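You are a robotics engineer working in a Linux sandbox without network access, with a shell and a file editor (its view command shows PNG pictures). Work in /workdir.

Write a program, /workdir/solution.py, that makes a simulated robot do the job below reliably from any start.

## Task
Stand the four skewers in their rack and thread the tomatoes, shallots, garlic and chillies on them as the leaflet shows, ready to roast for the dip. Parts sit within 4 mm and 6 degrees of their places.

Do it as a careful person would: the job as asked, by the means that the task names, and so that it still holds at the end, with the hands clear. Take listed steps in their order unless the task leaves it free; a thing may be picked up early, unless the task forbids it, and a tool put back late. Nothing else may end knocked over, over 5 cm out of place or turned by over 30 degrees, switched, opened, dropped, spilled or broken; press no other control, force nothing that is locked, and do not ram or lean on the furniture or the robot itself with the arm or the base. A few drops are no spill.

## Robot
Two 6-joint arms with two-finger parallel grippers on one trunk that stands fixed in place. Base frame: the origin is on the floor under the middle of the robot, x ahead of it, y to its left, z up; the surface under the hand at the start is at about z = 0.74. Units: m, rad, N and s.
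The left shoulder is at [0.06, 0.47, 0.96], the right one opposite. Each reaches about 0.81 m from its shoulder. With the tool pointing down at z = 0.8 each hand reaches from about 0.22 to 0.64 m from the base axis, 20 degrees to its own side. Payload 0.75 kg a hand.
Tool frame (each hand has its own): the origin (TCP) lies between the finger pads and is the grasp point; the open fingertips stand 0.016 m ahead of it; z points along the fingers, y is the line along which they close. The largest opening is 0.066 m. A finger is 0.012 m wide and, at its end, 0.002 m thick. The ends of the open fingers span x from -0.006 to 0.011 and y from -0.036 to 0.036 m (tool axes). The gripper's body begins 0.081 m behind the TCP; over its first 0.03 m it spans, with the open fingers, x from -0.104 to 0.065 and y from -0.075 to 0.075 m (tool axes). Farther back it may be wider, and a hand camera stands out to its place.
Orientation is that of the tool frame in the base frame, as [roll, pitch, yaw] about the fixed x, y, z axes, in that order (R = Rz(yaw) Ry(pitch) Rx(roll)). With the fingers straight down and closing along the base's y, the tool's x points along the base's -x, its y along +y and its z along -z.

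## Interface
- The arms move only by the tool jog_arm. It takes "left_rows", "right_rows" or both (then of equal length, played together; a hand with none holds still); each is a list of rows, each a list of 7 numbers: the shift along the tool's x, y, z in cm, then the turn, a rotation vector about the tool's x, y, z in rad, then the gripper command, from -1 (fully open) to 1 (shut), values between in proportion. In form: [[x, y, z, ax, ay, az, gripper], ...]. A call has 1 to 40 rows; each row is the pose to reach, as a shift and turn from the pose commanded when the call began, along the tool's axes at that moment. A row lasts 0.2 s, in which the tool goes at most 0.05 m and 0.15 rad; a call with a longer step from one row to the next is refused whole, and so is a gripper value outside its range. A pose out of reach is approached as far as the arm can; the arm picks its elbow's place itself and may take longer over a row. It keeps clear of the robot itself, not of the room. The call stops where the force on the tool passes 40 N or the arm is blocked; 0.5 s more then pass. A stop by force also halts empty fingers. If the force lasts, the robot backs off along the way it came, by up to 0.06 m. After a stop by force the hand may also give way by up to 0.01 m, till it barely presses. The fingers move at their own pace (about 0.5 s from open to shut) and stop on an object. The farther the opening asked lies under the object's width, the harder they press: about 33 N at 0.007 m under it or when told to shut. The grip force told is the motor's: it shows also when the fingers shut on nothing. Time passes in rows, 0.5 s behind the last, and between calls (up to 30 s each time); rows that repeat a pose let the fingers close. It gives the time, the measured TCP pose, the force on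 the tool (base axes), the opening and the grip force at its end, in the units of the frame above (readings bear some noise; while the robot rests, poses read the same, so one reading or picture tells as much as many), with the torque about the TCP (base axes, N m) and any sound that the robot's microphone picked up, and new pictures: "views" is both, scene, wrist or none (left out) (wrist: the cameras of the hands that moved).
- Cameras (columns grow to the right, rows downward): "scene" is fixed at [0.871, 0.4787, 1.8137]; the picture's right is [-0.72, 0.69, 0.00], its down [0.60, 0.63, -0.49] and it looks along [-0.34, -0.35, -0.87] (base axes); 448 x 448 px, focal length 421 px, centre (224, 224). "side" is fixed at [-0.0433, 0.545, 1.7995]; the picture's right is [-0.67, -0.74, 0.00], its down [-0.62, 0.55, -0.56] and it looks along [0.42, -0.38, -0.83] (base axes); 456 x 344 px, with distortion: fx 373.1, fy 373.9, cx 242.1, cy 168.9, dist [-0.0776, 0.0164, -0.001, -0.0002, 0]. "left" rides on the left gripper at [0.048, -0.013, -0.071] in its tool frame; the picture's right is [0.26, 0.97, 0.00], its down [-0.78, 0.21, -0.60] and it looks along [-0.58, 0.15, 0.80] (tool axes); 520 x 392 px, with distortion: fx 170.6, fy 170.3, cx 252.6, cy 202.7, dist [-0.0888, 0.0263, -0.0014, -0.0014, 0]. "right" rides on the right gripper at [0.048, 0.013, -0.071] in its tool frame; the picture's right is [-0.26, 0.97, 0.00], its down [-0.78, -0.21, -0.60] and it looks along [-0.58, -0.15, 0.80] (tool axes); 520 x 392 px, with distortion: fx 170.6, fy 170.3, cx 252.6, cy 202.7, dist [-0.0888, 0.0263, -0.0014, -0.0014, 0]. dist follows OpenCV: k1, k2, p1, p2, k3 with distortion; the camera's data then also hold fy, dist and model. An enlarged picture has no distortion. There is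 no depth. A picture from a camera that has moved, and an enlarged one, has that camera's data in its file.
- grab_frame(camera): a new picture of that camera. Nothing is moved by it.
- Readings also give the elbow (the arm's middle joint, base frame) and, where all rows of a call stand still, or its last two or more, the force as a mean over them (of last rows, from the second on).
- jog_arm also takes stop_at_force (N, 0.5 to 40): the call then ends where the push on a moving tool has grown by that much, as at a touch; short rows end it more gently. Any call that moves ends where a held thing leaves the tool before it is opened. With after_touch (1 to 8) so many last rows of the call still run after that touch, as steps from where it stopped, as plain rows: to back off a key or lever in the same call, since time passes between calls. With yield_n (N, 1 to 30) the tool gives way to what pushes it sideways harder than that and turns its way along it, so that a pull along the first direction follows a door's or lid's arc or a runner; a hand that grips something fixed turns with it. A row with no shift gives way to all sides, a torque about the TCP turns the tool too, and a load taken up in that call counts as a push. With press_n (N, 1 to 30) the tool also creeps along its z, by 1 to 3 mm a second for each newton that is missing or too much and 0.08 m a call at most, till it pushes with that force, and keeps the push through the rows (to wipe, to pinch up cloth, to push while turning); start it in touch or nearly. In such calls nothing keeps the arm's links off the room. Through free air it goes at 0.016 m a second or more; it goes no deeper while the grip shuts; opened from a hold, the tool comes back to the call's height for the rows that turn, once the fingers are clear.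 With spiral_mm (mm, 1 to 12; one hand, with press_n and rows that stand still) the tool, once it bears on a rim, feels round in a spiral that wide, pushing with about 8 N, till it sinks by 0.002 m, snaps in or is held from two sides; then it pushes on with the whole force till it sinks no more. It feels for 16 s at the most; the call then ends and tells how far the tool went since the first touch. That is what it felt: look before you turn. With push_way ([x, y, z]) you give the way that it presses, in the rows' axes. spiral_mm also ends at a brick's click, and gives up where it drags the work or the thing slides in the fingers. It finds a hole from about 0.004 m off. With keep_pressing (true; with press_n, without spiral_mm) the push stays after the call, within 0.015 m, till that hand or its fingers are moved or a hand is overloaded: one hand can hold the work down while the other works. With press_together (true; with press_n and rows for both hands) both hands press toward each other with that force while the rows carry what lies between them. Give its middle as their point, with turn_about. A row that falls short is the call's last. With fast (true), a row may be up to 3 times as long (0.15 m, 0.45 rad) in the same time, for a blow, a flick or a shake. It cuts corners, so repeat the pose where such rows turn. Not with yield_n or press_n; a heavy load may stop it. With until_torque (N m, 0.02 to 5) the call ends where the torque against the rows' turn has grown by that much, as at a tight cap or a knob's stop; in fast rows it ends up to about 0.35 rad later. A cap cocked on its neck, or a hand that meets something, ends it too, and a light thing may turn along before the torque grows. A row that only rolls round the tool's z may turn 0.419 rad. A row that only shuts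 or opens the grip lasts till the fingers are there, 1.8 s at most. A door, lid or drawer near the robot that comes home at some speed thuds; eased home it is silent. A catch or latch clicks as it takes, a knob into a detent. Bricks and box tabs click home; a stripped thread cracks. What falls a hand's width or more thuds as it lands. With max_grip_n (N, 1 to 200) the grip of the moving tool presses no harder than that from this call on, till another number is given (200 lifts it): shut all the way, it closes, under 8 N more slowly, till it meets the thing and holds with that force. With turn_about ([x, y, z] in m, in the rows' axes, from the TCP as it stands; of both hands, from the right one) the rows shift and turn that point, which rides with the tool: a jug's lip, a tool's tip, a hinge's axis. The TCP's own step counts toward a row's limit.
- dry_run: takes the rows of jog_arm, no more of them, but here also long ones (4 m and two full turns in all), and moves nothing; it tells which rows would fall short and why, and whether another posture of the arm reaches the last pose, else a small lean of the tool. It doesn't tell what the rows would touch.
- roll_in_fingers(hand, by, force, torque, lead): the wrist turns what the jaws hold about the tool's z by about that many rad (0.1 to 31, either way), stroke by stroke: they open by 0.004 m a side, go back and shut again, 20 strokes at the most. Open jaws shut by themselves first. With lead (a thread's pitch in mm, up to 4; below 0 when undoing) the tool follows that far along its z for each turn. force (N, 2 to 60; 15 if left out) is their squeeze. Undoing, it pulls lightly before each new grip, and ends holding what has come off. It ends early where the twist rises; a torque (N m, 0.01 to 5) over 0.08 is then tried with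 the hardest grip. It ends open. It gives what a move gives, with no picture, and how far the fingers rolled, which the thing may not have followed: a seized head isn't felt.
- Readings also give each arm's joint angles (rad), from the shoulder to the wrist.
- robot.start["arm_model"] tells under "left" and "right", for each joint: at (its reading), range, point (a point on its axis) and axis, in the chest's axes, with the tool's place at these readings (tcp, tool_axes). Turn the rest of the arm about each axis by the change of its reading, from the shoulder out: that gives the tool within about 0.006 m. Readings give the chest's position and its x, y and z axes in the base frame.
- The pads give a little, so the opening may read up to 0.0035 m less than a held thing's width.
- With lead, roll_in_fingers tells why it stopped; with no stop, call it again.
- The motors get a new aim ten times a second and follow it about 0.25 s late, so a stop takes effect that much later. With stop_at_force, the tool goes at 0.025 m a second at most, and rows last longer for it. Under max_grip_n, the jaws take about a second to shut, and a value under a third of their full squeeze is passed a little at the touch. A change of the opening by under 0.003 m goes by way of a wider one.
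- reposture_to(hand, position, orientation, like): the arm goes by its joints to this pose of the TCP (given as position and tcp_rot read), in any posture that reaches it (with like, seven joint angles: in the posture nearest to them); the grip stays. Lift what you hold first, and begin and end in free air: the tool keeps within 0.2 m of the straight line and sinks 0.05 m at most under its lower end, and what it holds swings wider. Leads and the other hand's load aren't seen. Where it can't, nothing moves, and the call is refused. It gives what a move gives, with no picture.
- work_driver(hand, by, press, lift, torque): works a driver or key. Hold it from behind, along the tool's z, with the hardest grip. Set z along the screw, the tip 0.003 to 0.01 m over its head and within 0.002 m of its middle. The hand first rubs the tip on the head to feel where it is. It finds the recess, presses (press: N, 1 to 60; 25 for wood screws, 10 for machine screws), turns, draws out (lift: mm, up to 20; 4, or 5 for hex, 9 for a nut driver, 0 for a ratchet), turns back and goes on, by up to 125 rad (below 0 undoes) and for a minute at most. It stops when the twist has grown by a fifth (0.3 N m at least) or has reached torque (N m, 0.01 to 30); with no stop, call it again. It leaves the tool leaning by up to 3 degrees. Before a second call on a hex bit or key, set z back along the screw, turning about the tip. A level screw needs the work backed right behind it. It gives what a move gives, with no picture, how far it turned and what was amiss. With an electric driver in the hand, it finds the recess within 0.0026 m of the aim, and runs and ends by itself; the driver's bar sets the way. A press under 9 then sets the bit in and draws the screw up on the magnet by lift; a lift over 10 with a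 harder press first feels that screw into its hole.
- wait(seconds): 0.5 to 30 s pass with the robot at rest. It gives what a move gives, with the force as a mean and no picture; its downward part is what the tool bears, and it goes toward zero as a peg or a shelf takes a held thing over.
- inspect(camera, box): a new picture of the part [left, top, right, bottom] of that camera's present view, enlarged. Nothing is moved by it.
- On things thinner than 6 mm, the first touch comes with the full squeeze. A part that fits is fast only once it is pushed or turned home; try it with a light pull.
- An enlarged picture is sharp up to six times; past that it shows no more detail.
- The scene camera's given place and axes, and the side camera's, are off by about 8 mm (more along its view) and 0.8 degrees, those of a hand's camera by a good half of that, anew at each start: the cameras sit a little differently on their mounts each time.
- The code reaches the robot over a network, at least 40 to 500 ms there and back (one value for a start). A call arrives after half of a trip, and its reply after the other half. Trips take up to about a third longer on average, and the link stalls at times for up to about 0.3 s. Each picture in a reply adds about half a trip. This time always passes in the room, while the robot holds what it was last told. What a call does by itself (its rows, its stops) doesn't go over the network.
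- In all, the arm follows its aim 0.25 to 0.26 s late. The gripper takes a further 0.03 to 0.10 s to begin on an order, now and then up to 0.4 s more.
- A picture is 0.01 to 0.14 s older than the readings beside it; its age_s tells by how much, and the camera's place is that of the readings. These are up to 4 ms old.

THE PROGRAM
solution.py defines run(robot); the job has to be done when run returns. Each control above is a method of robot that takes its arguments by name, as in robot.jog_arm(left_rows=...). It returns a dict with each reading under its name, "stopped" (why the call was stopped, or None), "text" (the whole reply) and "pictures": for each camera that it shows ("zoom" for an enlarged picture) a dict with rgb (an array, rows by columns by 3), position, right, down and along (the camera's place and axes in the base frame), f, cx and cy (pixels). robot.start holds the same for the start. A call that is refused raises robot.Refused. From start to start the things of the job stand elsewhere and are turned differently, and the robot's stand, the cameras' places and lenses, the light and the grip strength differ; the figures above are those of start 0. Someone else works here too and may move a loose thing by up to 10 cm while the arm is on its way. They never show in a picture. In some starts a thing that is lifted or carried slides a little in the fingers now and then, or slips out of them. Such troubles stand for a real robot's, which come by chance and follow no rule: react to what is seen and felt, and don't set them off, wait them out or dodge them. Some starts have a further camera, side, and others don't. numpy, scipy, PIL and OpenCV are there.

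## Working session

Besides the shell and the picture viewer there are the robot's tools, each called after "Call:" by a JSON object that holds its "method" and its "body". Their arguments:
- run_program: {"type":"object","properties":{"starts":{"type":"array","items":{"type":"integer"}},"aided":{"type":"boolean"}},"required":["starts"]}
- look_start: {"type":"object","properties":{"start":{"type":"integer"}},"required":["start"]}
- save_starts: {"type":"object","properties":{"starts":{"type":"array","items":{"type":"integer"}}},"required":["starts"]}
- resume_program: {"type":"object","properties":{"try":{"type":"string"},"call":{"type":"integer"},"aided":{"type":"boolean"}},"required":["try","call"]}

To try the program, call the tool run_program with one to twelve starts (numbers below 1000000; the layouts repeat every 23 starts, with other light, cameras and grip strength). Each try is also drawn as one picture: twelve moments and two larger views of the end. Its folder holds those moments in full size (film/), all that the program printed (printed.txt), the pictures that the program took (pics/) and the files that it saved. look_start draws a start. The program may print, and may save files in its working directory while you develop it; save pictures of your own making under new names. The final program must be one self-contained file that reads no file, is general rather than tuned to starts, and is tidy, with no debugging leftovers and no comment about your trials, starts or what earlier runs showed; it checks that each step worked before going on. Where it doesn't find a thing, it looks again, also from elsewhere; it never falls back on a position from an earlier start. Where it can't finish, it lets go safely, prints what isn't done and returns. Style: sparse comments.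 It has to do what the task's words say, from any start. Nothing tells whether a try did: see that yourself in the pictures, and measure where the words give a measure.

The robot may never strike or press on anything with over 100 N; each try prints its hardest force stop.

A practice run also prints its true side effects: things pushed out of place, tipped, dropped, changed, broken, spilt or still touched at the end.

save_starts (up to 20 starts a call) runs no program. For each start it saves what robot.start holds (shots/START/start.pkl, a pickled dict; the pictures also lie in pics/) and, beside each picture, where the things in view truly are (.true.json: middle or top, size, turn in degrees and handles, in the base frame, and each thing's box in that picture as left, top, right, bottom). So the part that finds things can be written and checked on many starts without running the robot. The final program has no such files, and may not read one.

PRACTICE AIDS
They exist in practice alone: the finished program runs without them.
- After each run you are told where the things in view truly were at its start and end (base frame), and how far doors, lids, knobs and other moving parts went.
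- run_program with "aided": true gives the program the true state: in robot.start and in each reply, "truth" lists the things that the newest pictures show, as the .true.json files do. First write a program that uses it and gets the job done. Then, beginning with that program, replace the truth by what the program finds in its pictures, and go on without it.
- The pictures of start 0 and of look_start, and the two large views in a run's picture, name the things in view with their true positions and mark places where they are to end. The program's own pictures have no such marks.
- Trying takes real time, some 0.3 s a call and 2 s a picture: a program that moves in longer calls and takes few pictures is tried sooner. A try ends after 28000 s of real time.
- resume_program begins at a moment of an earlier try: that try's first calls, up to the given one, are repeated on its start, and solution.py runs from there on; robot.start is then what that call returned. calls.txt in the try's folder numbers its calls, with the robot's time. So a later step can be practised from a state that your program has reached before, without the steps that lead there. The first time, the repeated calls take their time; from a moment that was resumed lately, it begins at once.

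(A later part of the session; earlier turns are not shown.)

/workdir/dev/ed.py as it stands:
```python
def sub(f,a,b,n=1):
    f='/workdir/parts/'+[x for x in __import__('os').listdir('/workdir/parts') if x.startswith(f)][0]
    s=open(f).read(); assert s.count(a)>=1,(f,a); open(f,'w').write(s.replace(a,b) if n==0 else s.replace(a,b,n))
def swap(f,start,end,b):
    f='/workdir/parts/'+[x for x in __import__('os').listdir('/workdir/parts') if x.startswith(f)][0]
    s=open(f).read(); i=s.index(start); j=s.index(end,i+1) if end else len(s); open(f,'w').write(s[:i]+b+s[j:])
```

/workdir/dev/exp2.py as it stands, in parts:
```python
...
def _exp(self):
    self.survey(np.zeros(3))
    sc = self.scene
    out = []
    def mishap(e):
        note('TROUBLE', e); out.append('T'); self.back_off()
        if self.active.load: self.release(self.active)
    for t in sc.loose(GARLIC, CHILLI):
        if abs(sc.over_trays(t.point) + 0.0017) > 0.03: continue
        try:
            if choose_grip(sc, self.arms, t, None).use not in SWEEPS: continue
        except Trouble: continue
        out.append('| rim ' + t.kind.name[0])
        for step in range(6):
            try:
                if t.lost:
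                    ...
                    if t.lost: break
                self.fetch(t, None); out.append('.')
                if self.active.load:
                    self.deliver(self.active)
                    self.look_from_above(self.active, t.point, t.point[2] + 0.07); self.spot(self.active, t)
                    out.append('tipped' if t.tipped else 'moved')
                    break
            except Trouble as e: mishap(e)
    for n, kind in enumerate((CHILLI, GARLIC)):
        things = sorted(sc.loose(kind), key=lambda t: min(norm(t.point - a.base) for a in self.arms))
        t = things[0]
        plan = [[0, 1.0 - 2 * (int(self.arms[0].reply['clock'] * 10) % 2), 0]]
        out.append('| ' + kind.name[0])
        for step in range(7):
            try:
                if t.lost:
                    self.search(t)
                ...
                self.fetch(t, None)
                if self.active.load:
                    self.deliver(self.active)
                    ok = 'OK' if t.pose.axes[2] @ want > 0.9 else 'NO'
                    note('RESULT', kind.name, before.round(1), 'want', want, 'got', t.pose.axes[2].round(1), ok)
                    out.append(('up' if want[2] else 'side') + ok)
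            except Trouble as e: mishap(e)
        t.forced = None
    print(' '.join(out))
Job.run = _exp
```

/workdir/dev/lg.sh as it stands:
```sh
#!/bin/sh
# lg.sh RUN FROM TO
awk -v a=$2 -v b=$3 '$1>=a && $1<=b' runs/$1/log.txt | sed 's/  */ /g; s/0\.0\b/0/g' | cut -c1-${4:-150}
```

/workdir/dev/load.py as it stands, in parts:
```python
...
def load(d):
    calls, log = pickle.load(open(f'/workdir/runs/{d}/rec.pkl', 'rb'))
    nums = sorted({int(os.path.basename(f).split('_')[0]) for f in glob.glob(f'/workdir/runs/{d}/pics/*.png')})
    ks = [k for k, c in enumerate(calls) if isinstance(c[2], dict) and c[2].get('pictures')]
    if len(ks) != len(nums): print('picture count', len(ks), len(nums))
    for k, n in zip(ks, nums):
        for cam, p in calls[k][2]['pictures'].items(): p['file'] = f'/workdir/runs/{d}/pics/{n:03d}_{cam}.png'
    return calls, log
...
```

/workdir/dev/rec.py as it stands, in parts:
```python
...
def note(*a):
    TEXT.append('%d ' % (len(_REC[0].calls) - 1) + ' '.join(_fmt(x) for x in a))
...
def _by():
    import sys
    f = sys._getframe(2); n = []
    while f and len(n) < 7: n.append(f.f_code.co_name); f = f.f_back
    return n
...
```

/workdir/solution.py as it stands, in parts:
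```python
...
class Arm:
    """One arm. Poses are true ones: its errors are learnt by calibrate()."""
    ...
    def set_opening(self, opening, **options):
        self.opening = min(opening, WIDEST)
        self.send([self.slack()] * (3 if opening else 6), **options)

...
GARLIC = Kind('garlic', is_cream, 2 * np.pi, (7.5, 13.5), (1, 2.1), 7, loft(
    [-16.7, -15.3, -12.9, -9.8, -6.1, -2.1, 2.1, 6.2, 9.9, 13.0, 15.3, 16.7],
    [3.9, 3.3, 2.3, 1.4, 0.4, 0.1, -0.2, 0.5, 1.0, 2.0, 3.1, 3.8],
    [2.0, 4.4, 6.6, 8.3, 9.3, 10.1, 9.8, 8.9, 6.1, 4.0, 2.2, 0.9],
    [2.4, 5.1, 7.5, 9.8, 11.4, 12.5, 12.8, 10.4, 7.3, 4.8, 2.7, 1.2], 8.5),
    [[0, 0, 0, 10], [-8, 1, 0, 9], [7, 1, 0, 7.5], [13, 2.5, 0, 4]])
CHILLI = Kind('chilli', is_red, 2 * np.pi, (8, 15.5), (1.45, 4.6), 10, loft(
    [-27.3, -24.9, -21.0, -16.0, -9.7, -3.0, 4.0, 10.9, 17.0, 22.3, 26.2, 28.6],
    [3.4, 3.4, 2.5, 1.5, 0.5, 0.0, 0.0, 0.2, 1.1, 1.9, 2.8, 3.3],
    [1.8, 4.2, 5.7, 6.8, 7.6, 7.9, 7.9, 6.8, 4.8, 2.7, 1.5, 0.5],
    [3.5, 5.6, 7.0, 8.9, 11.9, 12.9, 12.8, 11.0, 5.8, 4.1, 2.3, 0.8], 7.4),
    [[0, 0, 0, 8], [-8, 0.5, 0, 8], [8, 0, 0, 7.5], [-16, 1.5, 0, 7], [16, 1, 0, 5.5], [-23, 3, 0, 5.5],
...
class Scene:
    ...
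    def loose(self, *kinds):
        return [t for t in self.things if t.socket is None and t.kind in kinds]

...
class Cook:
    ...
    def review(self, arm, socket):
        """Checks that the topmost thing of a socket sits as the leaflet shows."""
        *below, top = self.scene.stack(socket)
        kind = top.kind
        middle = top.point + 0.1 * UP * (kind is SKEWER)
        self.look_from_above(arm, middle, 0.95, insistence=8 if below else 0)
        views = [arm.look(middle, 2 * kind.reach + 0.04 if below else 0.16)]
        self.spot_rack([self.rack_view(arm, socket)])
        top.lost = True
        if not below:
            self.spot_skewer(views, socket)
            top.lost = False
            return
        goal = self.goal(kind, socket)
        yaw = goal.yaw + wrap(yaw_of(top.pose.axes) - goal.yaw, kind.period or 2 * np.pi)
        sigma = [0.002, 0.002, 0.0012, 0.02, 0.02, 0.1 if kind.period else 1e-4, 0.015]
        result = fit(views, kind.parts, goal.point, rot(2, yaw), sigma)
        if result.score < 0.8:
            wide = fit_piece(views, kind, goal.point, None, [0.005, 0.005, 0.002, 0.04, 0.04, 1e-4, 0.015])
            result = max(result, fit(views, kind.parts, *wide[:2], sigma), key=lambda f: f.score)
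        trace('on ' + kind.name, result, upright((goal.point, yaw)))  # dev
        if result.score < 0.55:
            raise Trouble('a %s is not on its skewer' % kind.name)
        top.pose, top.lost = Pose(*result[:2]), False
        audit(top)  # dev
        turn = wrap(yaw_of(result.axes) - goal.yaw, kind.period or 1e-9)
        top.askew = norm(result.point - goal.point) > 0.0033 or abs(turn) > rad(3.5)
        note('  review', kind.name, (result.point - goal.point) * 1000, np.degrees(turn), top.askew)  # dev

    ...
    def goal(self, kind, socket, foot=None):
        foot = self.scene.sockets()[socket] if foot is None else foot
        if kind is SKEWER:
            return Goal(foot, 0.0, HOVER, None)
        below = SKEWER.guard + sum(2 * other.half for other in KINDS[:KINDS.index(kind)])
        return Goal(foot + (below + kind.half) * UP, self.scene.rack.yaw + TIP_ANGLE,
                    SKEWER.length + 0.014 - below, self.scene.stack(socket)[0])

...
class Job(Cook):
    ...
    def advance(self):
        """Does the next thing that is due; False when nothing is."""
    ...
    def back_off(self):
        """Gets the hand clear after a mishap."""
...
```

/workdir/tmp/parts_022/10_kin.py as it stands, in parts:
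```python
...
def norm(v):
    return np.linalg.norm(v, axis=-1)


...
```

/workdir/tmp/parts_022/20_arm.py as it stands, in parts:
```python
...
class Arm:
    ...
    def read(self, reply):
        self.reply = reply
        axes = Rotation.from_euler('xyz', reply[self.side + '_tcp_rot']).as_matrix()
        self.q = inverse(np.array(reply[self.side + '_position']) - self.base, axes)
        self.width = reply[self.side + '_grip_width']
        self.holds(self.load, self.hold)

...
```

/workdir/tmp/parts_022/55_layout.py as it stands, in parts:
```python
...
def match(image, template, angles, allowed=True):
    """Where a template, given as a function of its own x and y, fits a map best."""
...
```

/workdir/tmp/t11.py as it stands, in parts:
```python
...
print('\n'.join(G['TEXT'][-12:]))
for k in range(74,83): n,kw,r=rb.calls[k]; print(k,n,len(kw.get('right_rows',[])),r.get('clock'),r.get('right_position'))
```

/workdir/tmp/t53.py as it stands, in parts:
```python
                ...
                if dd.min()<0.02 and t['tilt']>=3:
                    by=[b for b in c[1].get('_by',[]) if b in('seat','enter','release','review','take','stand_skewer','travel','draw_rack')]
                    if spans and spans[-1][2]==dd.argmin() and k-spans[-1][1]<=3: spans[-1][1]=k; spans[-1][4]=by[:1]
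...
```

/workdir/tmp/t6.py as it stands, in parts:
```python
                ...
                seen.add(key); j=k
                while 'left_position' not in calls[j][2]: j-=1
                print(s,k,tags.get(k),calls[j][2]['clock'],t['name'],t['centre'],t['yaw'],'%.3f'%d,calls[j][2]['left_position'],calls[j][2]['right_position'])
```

```bash
cd /workdir && python3 tmp/t54.py 019 2>/dev/null | sed -n '1p;18,30p'; python3 - <<'EOF'
import numpy as np
np.set_printoptions(precision=1,suppress=True,linewidth=150)
A=np.r_[np.load('/workdir/tmp/aim_022.npy'),np.load('/workdir/tmp/aim_019.npy')]
for lo,hi in ((0,30),(30,40),(40,50),(50,58),(58,66),(66,90)):
    B=A[(A[:,4]>lo)&(A[:,4]<=hi)]; print(lo,hi,len(B),'mean',B[:,5:8].mean(0),'sd',B[:,5:8].std(0),'max true',np.hypot(B[:,8],B[:,9]).max().round(1),'fails',B[:,10].sum())
for h in (16.5,13.5,8.5):
    B=A[A[:,3]==h]; print(h,len(B),'mean',B[:,5:8].mean(0),'sd',B[:,5:8].std(0))
print(np.sort(np.hypot(A[:,8],A[:,9]))[-20:])
EOF
```

```text
121 err fwd,side,z mean [0.3 0.  0.8] sd [0.8 0.7 0.8] true sd [1.  0.8]
 [ 12.  412.    0.   13.5  23.7   0.1  -3.7   1.6   0.4  -3.1   0. ]
 [  2.  474.    0.   13.5  77.2   2.2  -1.   -0.3   1.2  -0.7   1. ]]
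0 30 59 mean [0.2 0.  0.1] sd [0.6 0.7 1.3] max true 3.2 fails 0.0
30 40 65 mean [ 0.3 -0.1  0.1] sd [0.6 0.5 1.1] max true 2.0 fails 0.0
40 50 42 mean [0.4 0.1 0.3] sd [0.8 0.5 0.8] max true 2.2 fails 0.0
50 58 31 mean [0.5 0.2 0.4] sd [0.8 0.5 0.9] max true 3.6 fails 1.0
58 66 30 mean [0.5 0.2 0.2] sd [1.  0.5 1.3] max true 4.2 fails 1.0
66 90 29 mean [0.5 0.2 0.4] sd [1.2 0.8 0.9] max true 3.6 fails 2.0
16.5 93 mean [0.3 0.  0.5] sd [0.8 0.5 0.9]
13.5 93 mean [0.4 0.1 0.1] sd [0.8 0.7 1.2]
8.5 70 mean [0.4 0.  0. ] sd [0.8 0.7 1.2]
[2.2 2.2 2.2 2.2 2.2 2.2 2.2 2.2 2.2 2.2 2.2 2.2 2.2 2.2 3.  3.  3.2 3.6 3.6 4.2]
```

```bash
cd /workdir && cat > tmp/t55.py <<'EOF'
import sys; sys.path.insert(0,'/workdir/dev')
from load import *
import glob,numpy as np,re
w=lambda a,p:(a+p/2)%p-p/2
out=[]
for d in sorted(glob.glob('runs/%s_*'%sys.argv[1])):
    d=d[5:]; calls,log=load(d); L=open('runs/%s/log.txt'%d).read().split('\n')
    T=[(k,c[2]['truth']) for k,c in enumerate(calls) if isinstance(c[2],dict) and c[2].get('truth')]
    def err(k,c):
        tr=[t for j,t in T if j<=k][::-1]
        r=next(t for x in tr for t in x if 'rack' in t['name'])
        s=next(t for x in tr for t in x if 'shallot' in t['name'] and np.linalg.norm(np.array(t['centre'])-c)<0.02)
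        return w(s['yaw']-r['yaw']-70,180)
    last={}
    for l in log:
        if l[0]=='on shallot': last[tuple(np.round(l[2][0][:2]/0.035))]=l
    revs={int(x.split()[0]):float(x.split(']')[1].split()[0]) for x in L if 'review shallot' in x}
    seen=[];s=''
    for l in sorted(last.values(),key=lambda l:-l[1]):
        c=l[2][0]
        if any(np.linalg.norm(c-x)<0.03 for x in seen): continue
        seen.append(c)
        try: row=(revs[l[1]],err(l[1],c),err(len(calls),c))
        except Exception: continue
        out.append(row); s+=' %.1f/%d/%d'%row
    print(d,s)
A=np.array(out); print('review-true sd',np.std(A[:,0]-A[:,1]),np.mean(A[:,0]-A[:,1]),'later change sd',np.std(A[:,2]-A[:,1]),'final sd',A[:,2].std(),np.abs(A[:,2]).max())
EOF
python3 tmp/t55.py 022
```

```text
022_start17  -1.1/-2/-1 0.3/1/1 -0.5/-1/0 0.0/0/0
022_start18  0.2/1/1 -1.5/-2/-2 -1.4/-2/-2 1.3/1/1
022_start19  -3.0/-3/-3 0.2/-1/-1 0.5/-1/0 0.1/0/0
022_start23  0.9/1/1 1.7/2/2 0.2/1/1 1.3/1/1
022_start24  -0.4/0/0 -1.2/0/1 1.0/2/2 0.0/1/1
022_start26  -2.6/-2/-2 -0.3/0/0 -2.1/-1/-1 -1.2/1/1
022_start27  -0.2/-1/-1 -0.0/0/0 1.2/2/2 -1.1/0/0
022_start28  -2.0/-1/-1 2.8/4/4 0.8/0/-1 1.9/2/2
022_start30  1.3/1/0 1.2/1/-3 1.3/3/3 -1.9/-1/0
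022_start37  0.2/0/0 1.4/1/1 0.9/0/0 -0.3/0/0
022_start38  0.8/2/2 0.4/2/2 -0.5/2/2 -0.3/-1/-1
022_start39  2.5/2/2 1.2/1/1 -0.1/1/1 2.0/3/2
review-true sd 0.8735500893893963 -0.29652666666666666 later change sd 0.7058780977540591 final sd 1.46664299223317 4.0
```

View /workdir/runs/022_start23/film.png

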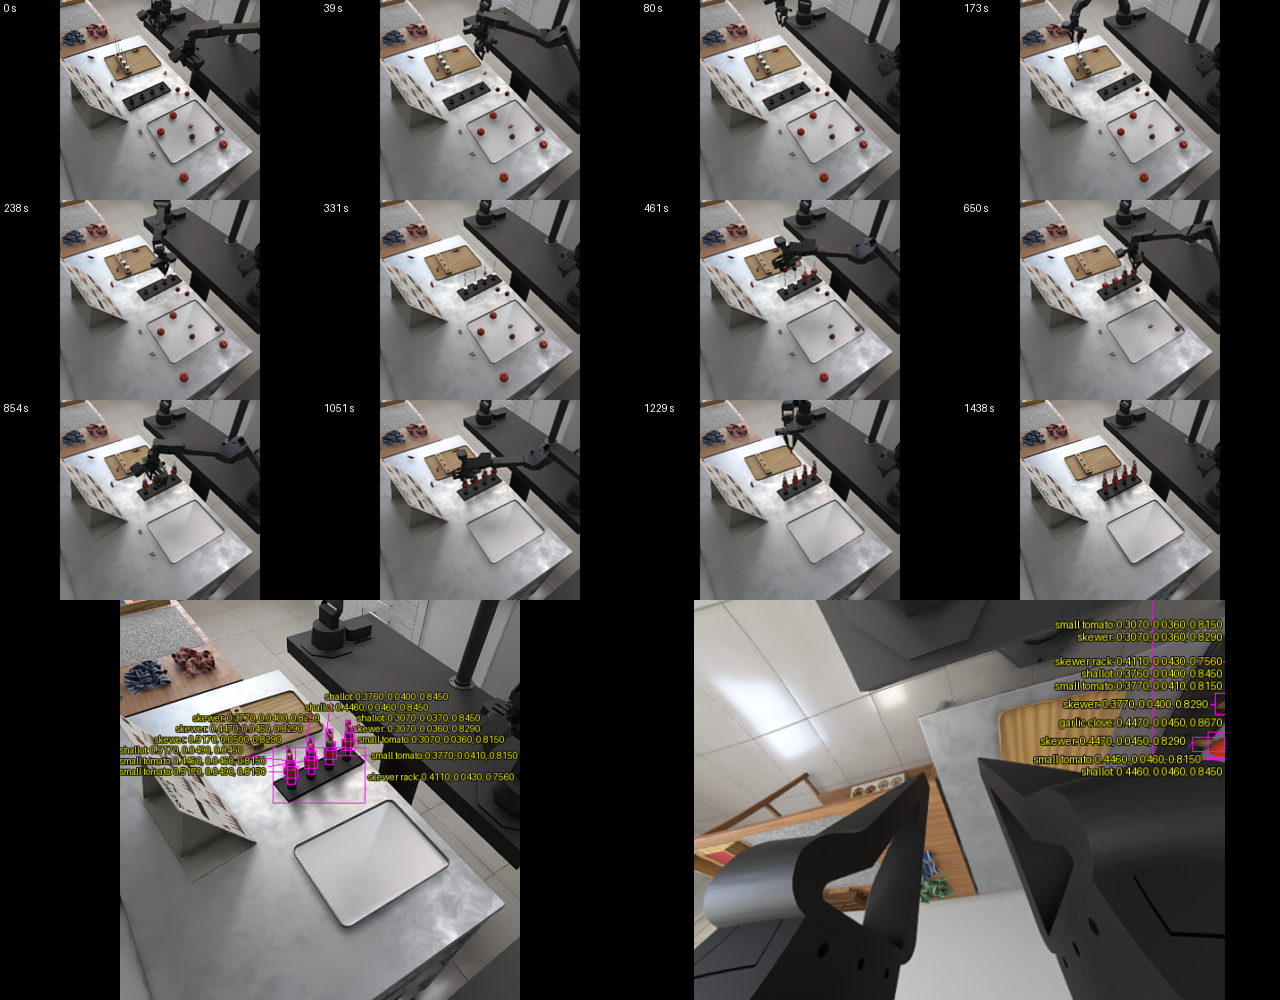

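```bash
cd /workdir && ls runs/022_start23/film | tr '\n' ' '; ls runs/022_start23 runs/022_start23/pics | head -12; ls tmp/*leaf* tmp/*.png | head -40 | tr '\n' ' '
```

```text
00_0s.png 01_39s.png 02_80s.png 03_173s.png 04_238s.png 05_331s.png 06_461s.png 07_650s.png 08_854s.png 09_1051s.png 10_1229s.png 11_1438s.png runs/022_start23:
calls.txt
film
film.png
log.txt
pics
printed.txt
rec.pkl
solution.py

runs/022_start23/pics:
000_left.json
tmp/a.png tmp/b.png tmp/c.png tmp/leaf.py tmp/leaf2.py tmp/leafcam.npy tmp/o.png tmp/s_chilli.png tmp/s_chilli7.75.png tmp/s_chilli8.5.png tmp/s_garlic.png tmp/s_shallot.png tmp/s_tomato.png 
```

```bash
cd /workdir && for r in 015 016 019 022; do echo "run $r: $(ls -d runs/${r}_* | wc -l) starts"; cat runs/${r}_*/log.txt | grep TROUBLE | sed 's/^[0-9]* TROUBLE //' | cut -c1-60 | sort | uniq -c | sort -rn | head -12; done; grep -l -E "lost its load|left the tool" runs/0*/log.txt | tr '\n' ' '; grep -h -i -o -E "(sound|heard)[^.]{0,60}" runs/022*/calls.txt runs/019*/calls.txt | sort | uniq -c | head
```

```text
run 015: 4 starts
      7 the chilli does not sit well in the fingers
      6 the skewer did not go in
      4 a chilli is not where it was
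      2 the skewer did not go home
      2 the garlic did not go in
      1 the skewer does not sit well in the fingers
      1 the skewer could not be lined up
      1 the rack is not where it was
      1 the fingers did not get down to the shallot
      1 stopped in row 6 (right hand): the held thing left the tool;
      1 a skewer is not seen in its socket
      1 a shallot is not where it was
run 016: 6 starts
     18 a tomato is not where it was
     18 a skewer is not seen in its socket
     16 no way to bring a garlic to its place
      6 a tomato is not on its skewer
      3 a garlic is not on its skewer
      1 the shallot was pushed askew as it went in
      1 the left hand lost its load
      1 the garlic was pushed askew as it went in
run 019: 12 starts
     26 no way to bring a skewer to its place
     20 the chilli moved as it was gripped
     16 a place is out of reach of the left hand
     10 the fingers missed the chilli
      9 the fingers did not get down to the garlic
      9 a skewer is not seen in its socket
      5 the fingers did not get down to the chilli
      5 a chilli is not where it was
      4 the skewer did not go in
      4 the left hand lost its load
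      3 a garlic is not where it was
      2 the right hand lost its load
run 022: 12 starts
      4 the fingers did not get down to the tomato
      3 the garlic was pushed askew as it went in
      2 a tomato is not where it was
      2 a chilli is not where it was
      1 the tomato was pushed askew as it went in
      1 the tomato moved as it was gripped
      1 the fingers did not get down to the garlic
      1 the chilli was pushed askew as it went in
      1 the chilli moved as it was gripped
      1 a place is out of reach of the left hand
      1 a garlic is not where it was
runs/015_start3/log.txt runs/016_start6/log.txt runs/017_start8/log.txt runs/019_start15/log.txt runs/019_start16/log.txt runs/019_start3/log.txt runs/019_start6/log.txt runs/019_start8/log.txt runs/020_start10/log.txt runs/020_start6/log.txt runs/020_start8/log.txt 
```

```bash
cd /workdir && cat > tmp/t56.py <<'EOF'
# things that jump while no hand is near, and loads that shift during travel
import sys; sys.path.insert(0,'/workdir/dev')
from load import *
import glob,numpy as np,re
for d in sorted(glob.glob('runs/%s_*'%sys.argv[1])):
    d=d[5:]; calls,log=load(d); out=[]; prev=None
    for k,c in enumerate(calls):
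        if not isinstance(c[2],dict) or not c[2].get('truth'): continue
        tr=c[2]['truth']
        if 'left_position' in c[2]: hands=np.array([c[2]['left_position'],c[2]['right_position']])
        if prev and len(prev)==len(tr) and [t['name'] for t in prev]==[t['name'] for t in tr]:
            for a,b in zip(prev,tr):
                m=np.linalg.norm(np.subtract(a['centre'],b['centre']))
                if 0.012<m<0.12 and np.linalg.norm(hands-b['centre'],axis=1).min()>0.09 and 'draw_rack' not in c[1].get('_by',[]) and not any(np.linalg.norm(np.subtract(a['centre'],x['centre']))<0.005 for x in tr):
                    out.append('%d %s %.0f'%(k,b['name'][:12],m*1000))
        prev=tr
    L=open('runs/%s/log.txt'%d).read().split('\n'); sl=[]
    for l in L:
        m=re.match(r'(\d+)\s+~load (\w+) (\S+) .*?\[(.*?)\] \[(.*?)\]',l)
        if m and m[2]!='guard':
            s=np.linalg.norm([float(x) for x in m[4].split()]); t=np.linalg.norm([float(x) for x in m[5].split()])
            if (s>2.5 or t>9) and 'enter' not in calls[int(m[1])][1]['_by']: sl.append('%s %s %.0fmm %.0fd'%(m[1],m[2][:3],s,t))
    print(d,out[:4],'|',sl[:5])
EOF
python3 tmp/t56.py 022 | cut -c1-220; python3 tmp/t56.py 019 | cut -c1-220
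```

```text
022_start17 [] | []
022_start18 [] | []
022_start19 [] | ['776 chi 3mm 1d']
022_start23 [] | []
022_start24 [] | []
022_start26 ['225 small tomato 63'] | []
022_start27 [] | ['257 tom 3mm 4d']
022_start28 [] | ['852 chi 4mm 5d']
022_start30 [] | ['152 ske 3mm 2d']
022_start37 [] | []
022_start38 [] | ['119 ske 14mm 2d']
022_start39 [] | ['143 ske 5mm 0d']
019_start10 [] | []
019_start11 [] | ['98 ske 3mm 2d', '141 ske 5mm 4d', '154 ske 5mm 4d', '177 ske 7mm 5d']
019_start12 [] | []
019_start13 [] | ['690 gar 3mm 12d', '815 chi 3mm 3d']
019_start15 ['593 garlic clove 52'] | []
019_start16 [] | ['584 sha 1mm 11d']
019_start2 [] | ['469 sha 4mm 35d']
019_start3 [] | []
019_start6 ['599 skewer rack 22', '599 skewer 34', '599 skewer 17', '599 skewer 26'] | []
019_start7 [] | []
019_start8 ['219 skewer 31', '219 skewer 24', '219 skewer 17', '220 skewer 34'] | []
019_start9 [] | []
```

```bash
cd /workdir && grep -E "lost its load|left the tool" runs/01[5679]*/log.txt runs/020*/log.txt | sed 's#runs/##; s#/log.txt##' | cut -c1-90; for x in 019_start6 019_start8 019_start16; do k=$(grep -m1 "lost its load" runs/$x/log.txt | cut -d' ' -f1); echo "== $x"; dev/lg.sh $x $((k-8)) $((k+12)) 140 | grep -v "~rack"; done; dev/lg.sh 022_start38 105 130 140
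```

```text
015_start3:816 TROUBLE stopped in row 6 (right hand): the held thing left the tool; the co
016_start6:600 TROUBLE the left hand lost its load
017_start8:122 TROUBLE stopped in row 20 (right hand): the held thing left the tool; the c
019_start15:593 TROUBLE the left hand lost its load
019_start15:707 TROUBLE the left hand lost its load
019_start16:951 TROUBLE the right hand lost its load
019_start3:784 TROUBLE the right hand lost its load
019_start6:599 TROUBLE the left hand lost its load
019_start8:220 TROUBLE the left hand lost its load
020_start10:142 TROUBLE stopped in row 6 (right hand): the held thing left the tool; the c
020_start6:84 TROUBLE stopped in row 3 (left hand): the held thing left the tool; the comm
020_start8:80 TROUBLE stopped in row 6 (right hand): the held thing left the tool; the com
020_start8:115 TROUBLE stopped in row 5 (right hand): the held thing left the tool; the co
020_start8:138 TROUBLE stopped in row 5 (right hand): the held thing left the tool; the co
== 019_start6
591 ~spot garlic 0.85/80 (0.8 0.9) x1.001 [0.4 0 0.1] [0 0 0.1]
596 shut 2.1 22.4 20.7 [-0.5 -1.6 2.7]
597 ~grasp garlic 0.91/69 (0.9 0.9) x1.000 [-0.3 2.1 0] [0.1 -0.2 0.4]
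599 TROUBLE the left hand lost its load
603 found garlic [0.561 0.367 0.751]
603 garlic [0.561 0.367 0.751] 0 left [0 10] True 0.538 1062.8
607 ~tipped garlic 0.90/140 (0.9 1.0) x1.001 [-0.3 -2.6 1.4] [120.1 37.9 118.6]
607 ~spot garlic 0.90/140 (0.9 1.0) x1.001 [-0.8 -2.8 4.5] [-78.4 61.2 -60]
607 garlic [0.56 0.364 0.755] 0 left [0 10] False 5.3 1071.9
611 ~spot garlic 0.98/60 (1.0 1.0) x0.989 [0.1 -0.4 -0.3] [-0.1 0.1 0.2]
== 019_start8
212 ~spot chilli 0.91/86 (0.9 1.0) x1.015 [0.2 -0.4 0.5] [0 0.1 0.2]
217 shut 2.9 18.5 15.8 [-0.2 -1.6 3.0]
218 ~grasp chilli 0.90/74 (0.9 1.0) x0.998 [0.3 0.9 0] [-1.6 2.1 0.9]
220 TROUBLE the left hand lost its load
224 found chilli [0.391 0.0215 0.75]
224 drag cost 9.5
224 rack [0.478 0.148 0.74] -90.2 [0.39 0.122 0.74] -61.8 2
224 chilli [0.391 0.0215 0.75] None left [180 10] False 4.8 479.3
226 ~spot chilli 0.94/88 (1.0 1.0) x1.013 [-0.9 -1.5 -1.8] [0.1 0.4 -16.4]
226 drag cost 9.5
226 rack [0.478 0.148 0.74] -90.2 [0.39 0.122 0.74] -61.8 2
226 chilli [0.39 0.02 0.749] None left [180 10] False 4.6 488.7
228 ~spot chilli 0.94/88 (1.0 1.0) x1.013 [0.1 0 -0.1] [0.1 0 -0.1]
230 ~spot chilli 0.96/86 (1.0 1.0) x1.011 [0.4 -0.4 0.3] [0 0.1 0.2]
== 019_start16
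943 ~tipped chilli 0.92/175 (1.0 1.0) x1.012 [-0.4 0 -0.1] [-3.1 11.9 0]
943 ~spot chilli 0.92/175 (1.0 1.0) x1.012 [-1.2 -0.2 0.2] [0.1 -1.6 0.1]
945 ~spot chilli 0.96/82 (1.0 1.0) x1.009 [-0.4 0.3 0.6] [0.2 0 -0.5]
949 shut -0.538 19.1 17.6 [-0.622 0.831 -0.536]
950 ~grasp chilli 0.91/67 (0.9 1.0) x0.986 [1.5 0.7 0.1] [0.5 -1.1 -8.2]
951 TROUBLE the right hand lost its load
955 found chilli [0.331 -0.218 0.75]
955 chilli [0.331 -0.218 0.75] 1 right [0 28.0] False 5.2 1597.5
960 ~tipped chilli 0.94/179 (1.0 1.0) x1.009 [0 -4.7 -0.1] [179.5 -3.1 0.2]
960 ~spot chilli 0.94/179 (1.0 1.0) x1.009 [0 -1.6 1.1] [123.1 -131.2 0.1]
960 chilli [0.33 -0.22 0.752] 1 right [180 -12.0] False 6.6 1613.2
106 ~rack 0.92/532 (1.0 0.8) x1.000 [0.1 0.1 -0.5] [0.2 -0.2 0]
106 drag cost 1.3
106 skewer [0.546 -0.413 0.745] 0 right 34.9 direct 0.94 189.3
108 ~spot skewer 0.84/122 (0.5 1.0) x1.000 [0.3 -0.5 1.0] [0.1 -0.1 0] | vs true [6 3 1] yaw -0 tilt 0/0
112 shut -0.692 2.8 5.5 [-0.59 0.489 -0.878]
115 ~rack 0.82/177 (0.9 0.8) x1.000 [-0.4 -0.9 2.3] [0.2 -0.4 -0.2]
118 ~rack 0.74/164 (1.0 0.6) x1.000 [0.5 0.8 -0.1] [0.1 -0.2 0.1]
119 ~load skewer 0.83/65 (1.0 0.6) x1.000 [10 0.2 10.2] [0.3 -1.6 -0.2] | vs true [2 0 1] yaw 0 tilt 1/1
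122 ~load skewer 0.81/65 (1.0 0.6) x1.000 [-0.1 0 0.2] [0 0 0] | vs true [3 0 0] yaw 0 tilt 1/1
122 aimed [0.1 0.1 -1.5]
124 ~load guard skewer 0.50/30 (0.5) x1.000 [0.2 0 0] [0 -0.1 0]
124 entered [-0.3 -0.5 -6.6] 0.196
127 stood [0.7 1.5 2.4]
```

```bash
cd /workdir && cat parts/55_layout.py; grep -n "^def is_" -A3 parts/30_vision.py | cut -d- -f2- | grep -v '^-*$' | cut -c1-130; grep -n "^def sightings" -A22 parts/*.py | cut -d- -f3- | cut -c1-130
```

```text
CELL = 0.003
GRID = np.stack(np.meshgrid(np.arange(0.15, 0.85, CELL), np.arange(-0.65, 0.85, CELL), [0.0], indexing='ij'), -1)[:, :, 0]
Place = namedtuple('Place', 'point yaw')


def plan_view(views, height, feature):
    """A map of some feature of the pictures, as it lies at that height."""
    points = GRID + height * UP
    total, weights = np.zeros((2,) + GRID.shape[:2])
    for view in views:
        weight = view.sees(points) * (view.point[2] - height) ** 2 / norm(points - view.point) ** 6
        weight *= (points - view.point) @ view.axes[:, 2] > 0.03
        rgb = view.sample(view.project(points))
        total += weight * feature(*chroma(rgb, view.arm.white), rgb.mean(-1) / np.median(view.rgb[:200]))
        weights += weight
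    return (total / (weights + 1e-3)).astype(np.float32)


def match(image, template, angles, allowed=True):
    """Where a template, given as a function of its own x and y, fits a map best."""
    steps = np.arange(-75, 76) * CELL
    offsets = np.stack(np.meshgrid(steps, steps, [0.0], indexing='ij'), -1)[:, :, 0]
    best = -np.inf, None
    for angle in angles:
        kernel = template((offsets @ rot(2, angle))[..., :2]).astype(np.float32)
        scores = cv2.filter2D(image, -1, kernel, borderType=cv2.BORDER_CONSTANT) * allowed
        if scores.max() > best[0]:
            best = scores.max(), Place(GRID[np.unravel_index(scores.argmax(), scores.shape)] + TABLE * UP, angle)
    return best


def outside(points, size):
    """Distance of points outside a centred rectangle; negative within."""
    gaps = np.abs(points[..., :2]) - size / 2
    return norm(np.maximum(gaps, 0)) + np.minimum(gaps.max(-1), 0)


def band(size, inner, outer):
    def template(points):
        gap = outside(points, size)
        plus = (gap > inner[0]) & (gap <= inner[1])
        minus = (gap > outer[0]) & (gap <= outer[1]) & ~plus
        return plus / plus.sum() - minus / minus.sum()
    return template


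def beyond(place, size, points):
    return outside((points - place.point) @ rot(2, place.yaw), size)


def find_rack(views):
    dark = plan_view(views, TABLE + RIM / 2, lambda a, b, light: ramp(light, 0.6, 0.4) * is_grey(a, b, light))
    score, place = match(dark, band(RACK_SIZE, (-0.05, 0), (0, 0.02)), rad(np.arange(0, 180, 3)))
    result = fit(views, [RACK_PLATE], place.point, rot(2, place.yaw), [0.004, 0.004, 0.001, 0.002, 0.002, 0.03])
    if score < 0.4 or result.score < 0.4:
        raise Trouble('the rack was not found')
    return Place(result.point, yaw_of(result.axes))


def find_trays(views):
    """The wooden board and the steel tray."""
    def lines(a, b, light):
        return np.minimum(norm(np.stack(np.gradient(np.log(light + 0.1)), -1)), 0.1) * 10

    angles = rad(np.arange(-90, 90))
    wood = plan_view(views, TABLE + RIM / 2, is_wood)
    score, board = match(wood, band(TRAY_SIZE, (-0.05, 0), (0, 0.02)), angles[::2])
    edges = plan_view(views, TABLE + RIM / 2, lines)
    clear = beyond(board, TRAY_SIZE, GRID) > 0.12
    other, tray = match(edges, band(TRAY_SIZE, (-0.009, 0.001), (-0.03, 0.015)), angles, clear)
    if score < 0.4 or other < 0.12:
        raise Trouble('the board or the tray was not found')
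    point, axes = fit(views, [BOARD], board.point, rot(2, board.yaw), [0.003, 0.003, 0.0005, 0.001, 0.001, 0.02])[:2]
    return Place(np.r_[point[:2], TABLE], yaw_of(axes)), tray


def find_holder(views, board):
    """The skewers' holder, by their grey guards against the wood."""
    def guards(points):
        gaps = norm(points[..., None, :] - SLOTS[:, :2]).min(-1)
        return (gaps < 0.011) / (gaps < 0.011).sum() - 0.5 * (gaps < 0.024) / (gaps < 0.024).sum()

    grey = plan_view(views, TABLE + PLATE + SKEWER.guard, lambda a, b, light: is_grey(a, b, light) * ramp(light, 0.4, 0.6))
    angles = board.yaw + np.pi / 2 + rad(np.arange(-12, 13, 2))
    score, holder = match(grey, guards, angles, beyond(board, TRAY_SIZE, GRID) < -0.06)
    if score < 0.1:
        raise Trouble('the skewers were not found')
    return holder


def find_leaflet(views):
    """The middle of the leaflet's foot, by its white lower margin."""
    def margin(points):
        along = np.abs(points[..., 1]) < LEAFLET[1] / 2
        plus = along & (np.abs(points[..., 0] - 0.009) < 0.009)
        minus = ~plus & (outside(points - [0.009, 0], np.array([0.018, LEAFLET[1]])) < 0.02) & (points[..., 0] < 0.018)
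        return plus / plus.sum() - minus / minus.sum()

    paper = plan_view(views, TABLE, lambda a, b, light: np.log(np.maximum(light, 0.95)))
    return match(paper, margin, rad(np.arange(-24, 25, 2)), (GRID[..., 0] > 0.6) & (np.abs(GRID[..., 1]) < 0.35))[1]
24:def is_red(a, b, light):
    return ramp(a - np.maximum(b - 0.35, 0), 0.4, 0.75) * ramp(b, -0.13, -0.03)
28:def is_purple(a, b, light):
    return ramp(a, 0.2, 0.42) * ramp(b, -0.03, -0.12)
32:def is_cream(a, b, light):
    return ramp(b, 0.05, 0.12) * ramp(b, 0.4, 0.28) * ramp(a, 0.3, 0.2) * ramp(a, -0.03, 0.03)
36:def is_green(a, b, light):
    return ramp(a, -0.05, -0.15)
40:def is_wood(a, b, light):
    return ramp(b, 0.22, 0.38) * ramp(a, 0.75, 0.55) * ramp(a, 0.0, 0.12)
44:def is_brown(a, b, light):
    return ramp(a, 0.1, 0.22) * ramp(b, 0.15, 0.3)
48:def is_grey(a, b, light):
    return ramp(np.hypot(a, b), 0.25, 0.1)
52:def is_darker(a, b, light):
    low, high = light.min(-1, keepdims=True), light.max(-1, keepdims=True)
    return ramp(light, high + 1, low) * is_grey(a, b, light)
parts/50_calib.py:11:def sightings(view, kinds=KINDS):
    found = []
    for colour in dict.fromkeys(kind.colour for kind in kinds):
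        for ray, radius, slender, yellow in blobs(view, colour):
            for kind in kinds:
                point = view.at_height(ray, TABLE + kind.half + PLATE / 2)
                far = norm(point - view.point)
                if (kind.colour is colour and far < 0.75 and on_table(point)
                        and kind.patch[0] < 1000 * radius * far < kind.patch[1]
                        and kind.slender[0] <= slender < kind.slender[1]):
                    found.append(Sighting(view, kind, ray, 0.001 + 0.002 * far + 0.1 * kind.reach * kind.pointed))
    return found


def ground(sighting):
    return sighting.view.at_height(sighting.ray, TABLE + sighting.kind.half + PLATE / 2)


def cluster(seen, points, radius, least=3):
    """Groups the sightings of one thing, nearest views first."""
    groups = []
    for k in np.argsort([norm(p - s.view.point) for s, p in zip(seen, points)]):
        s, point = seen[k], points[k]
```

```bash
cd /workdir
python3 - <<'EOF'
import sys; sys.path.insert(0,'/workdir/dev')
from ed import *
sub('80', "norm(result.point - goal.point) > 0.0033 or", "norm(result.point - goal.point) > 0.007 or")
s=open('/workdir/dev/exp2.py').read()
i=s.index("    for t in sc.loose(GARLIC, CHILLI):"); j=s.index("    for n, kind in enumerate")
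s=s[:i]+s[j:]
s=s.replace("    print(' '.join(out))\n","""    print(' '.join(out))
    _DROP.append('skewer')
    sc.things = [t for t in sc.things]
    for k in range(30):
        try:
            if not _DROP and not self.scene_seen: self.advance(); break
            self.advance()
        except Trouble as e: note('TROUBLE', e); self.back_off()
""")
open('/workdir/dev/exp3.py','w').write(open('/workdir/dev/drop.py').read() + s if False else s)
open('/workdir/dev/drop.py','w').write('''
_DROP = []
_follow = Arm.follow
def _dropping(self, path):
    """Lets the load go part of the way through a carry, unknown to the program."""
    if self.load and self.load.kind.name in _DROP and 'travel' in _by() and len(path) > 5 and self.load.socket is None:
        _DROP.remove(self.load.kind.name)
        k = 2 + int(self.reply['clock'] * 100) % (len(path) - 3)
        _follow(self, path[:k])
        note('DROP', self.load.kind.name, self.load.point)
        load, hold, self.load = self.load, self.hold, None
        self.set_opening(self.width + 0.012); self.opening = 0
        self.load, self.hold = load, hold
        path = path[k:]
    _follow(self, path)
Arm.follow = _dropping
''')
EOF
cat parts/*.py dev/rec.py dev/drop.py dev/exp3.py > solution.py; python3 -c "import ast;ast.parse(open('/workdir/solution.py').read())"
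```

```text
(no output)
```

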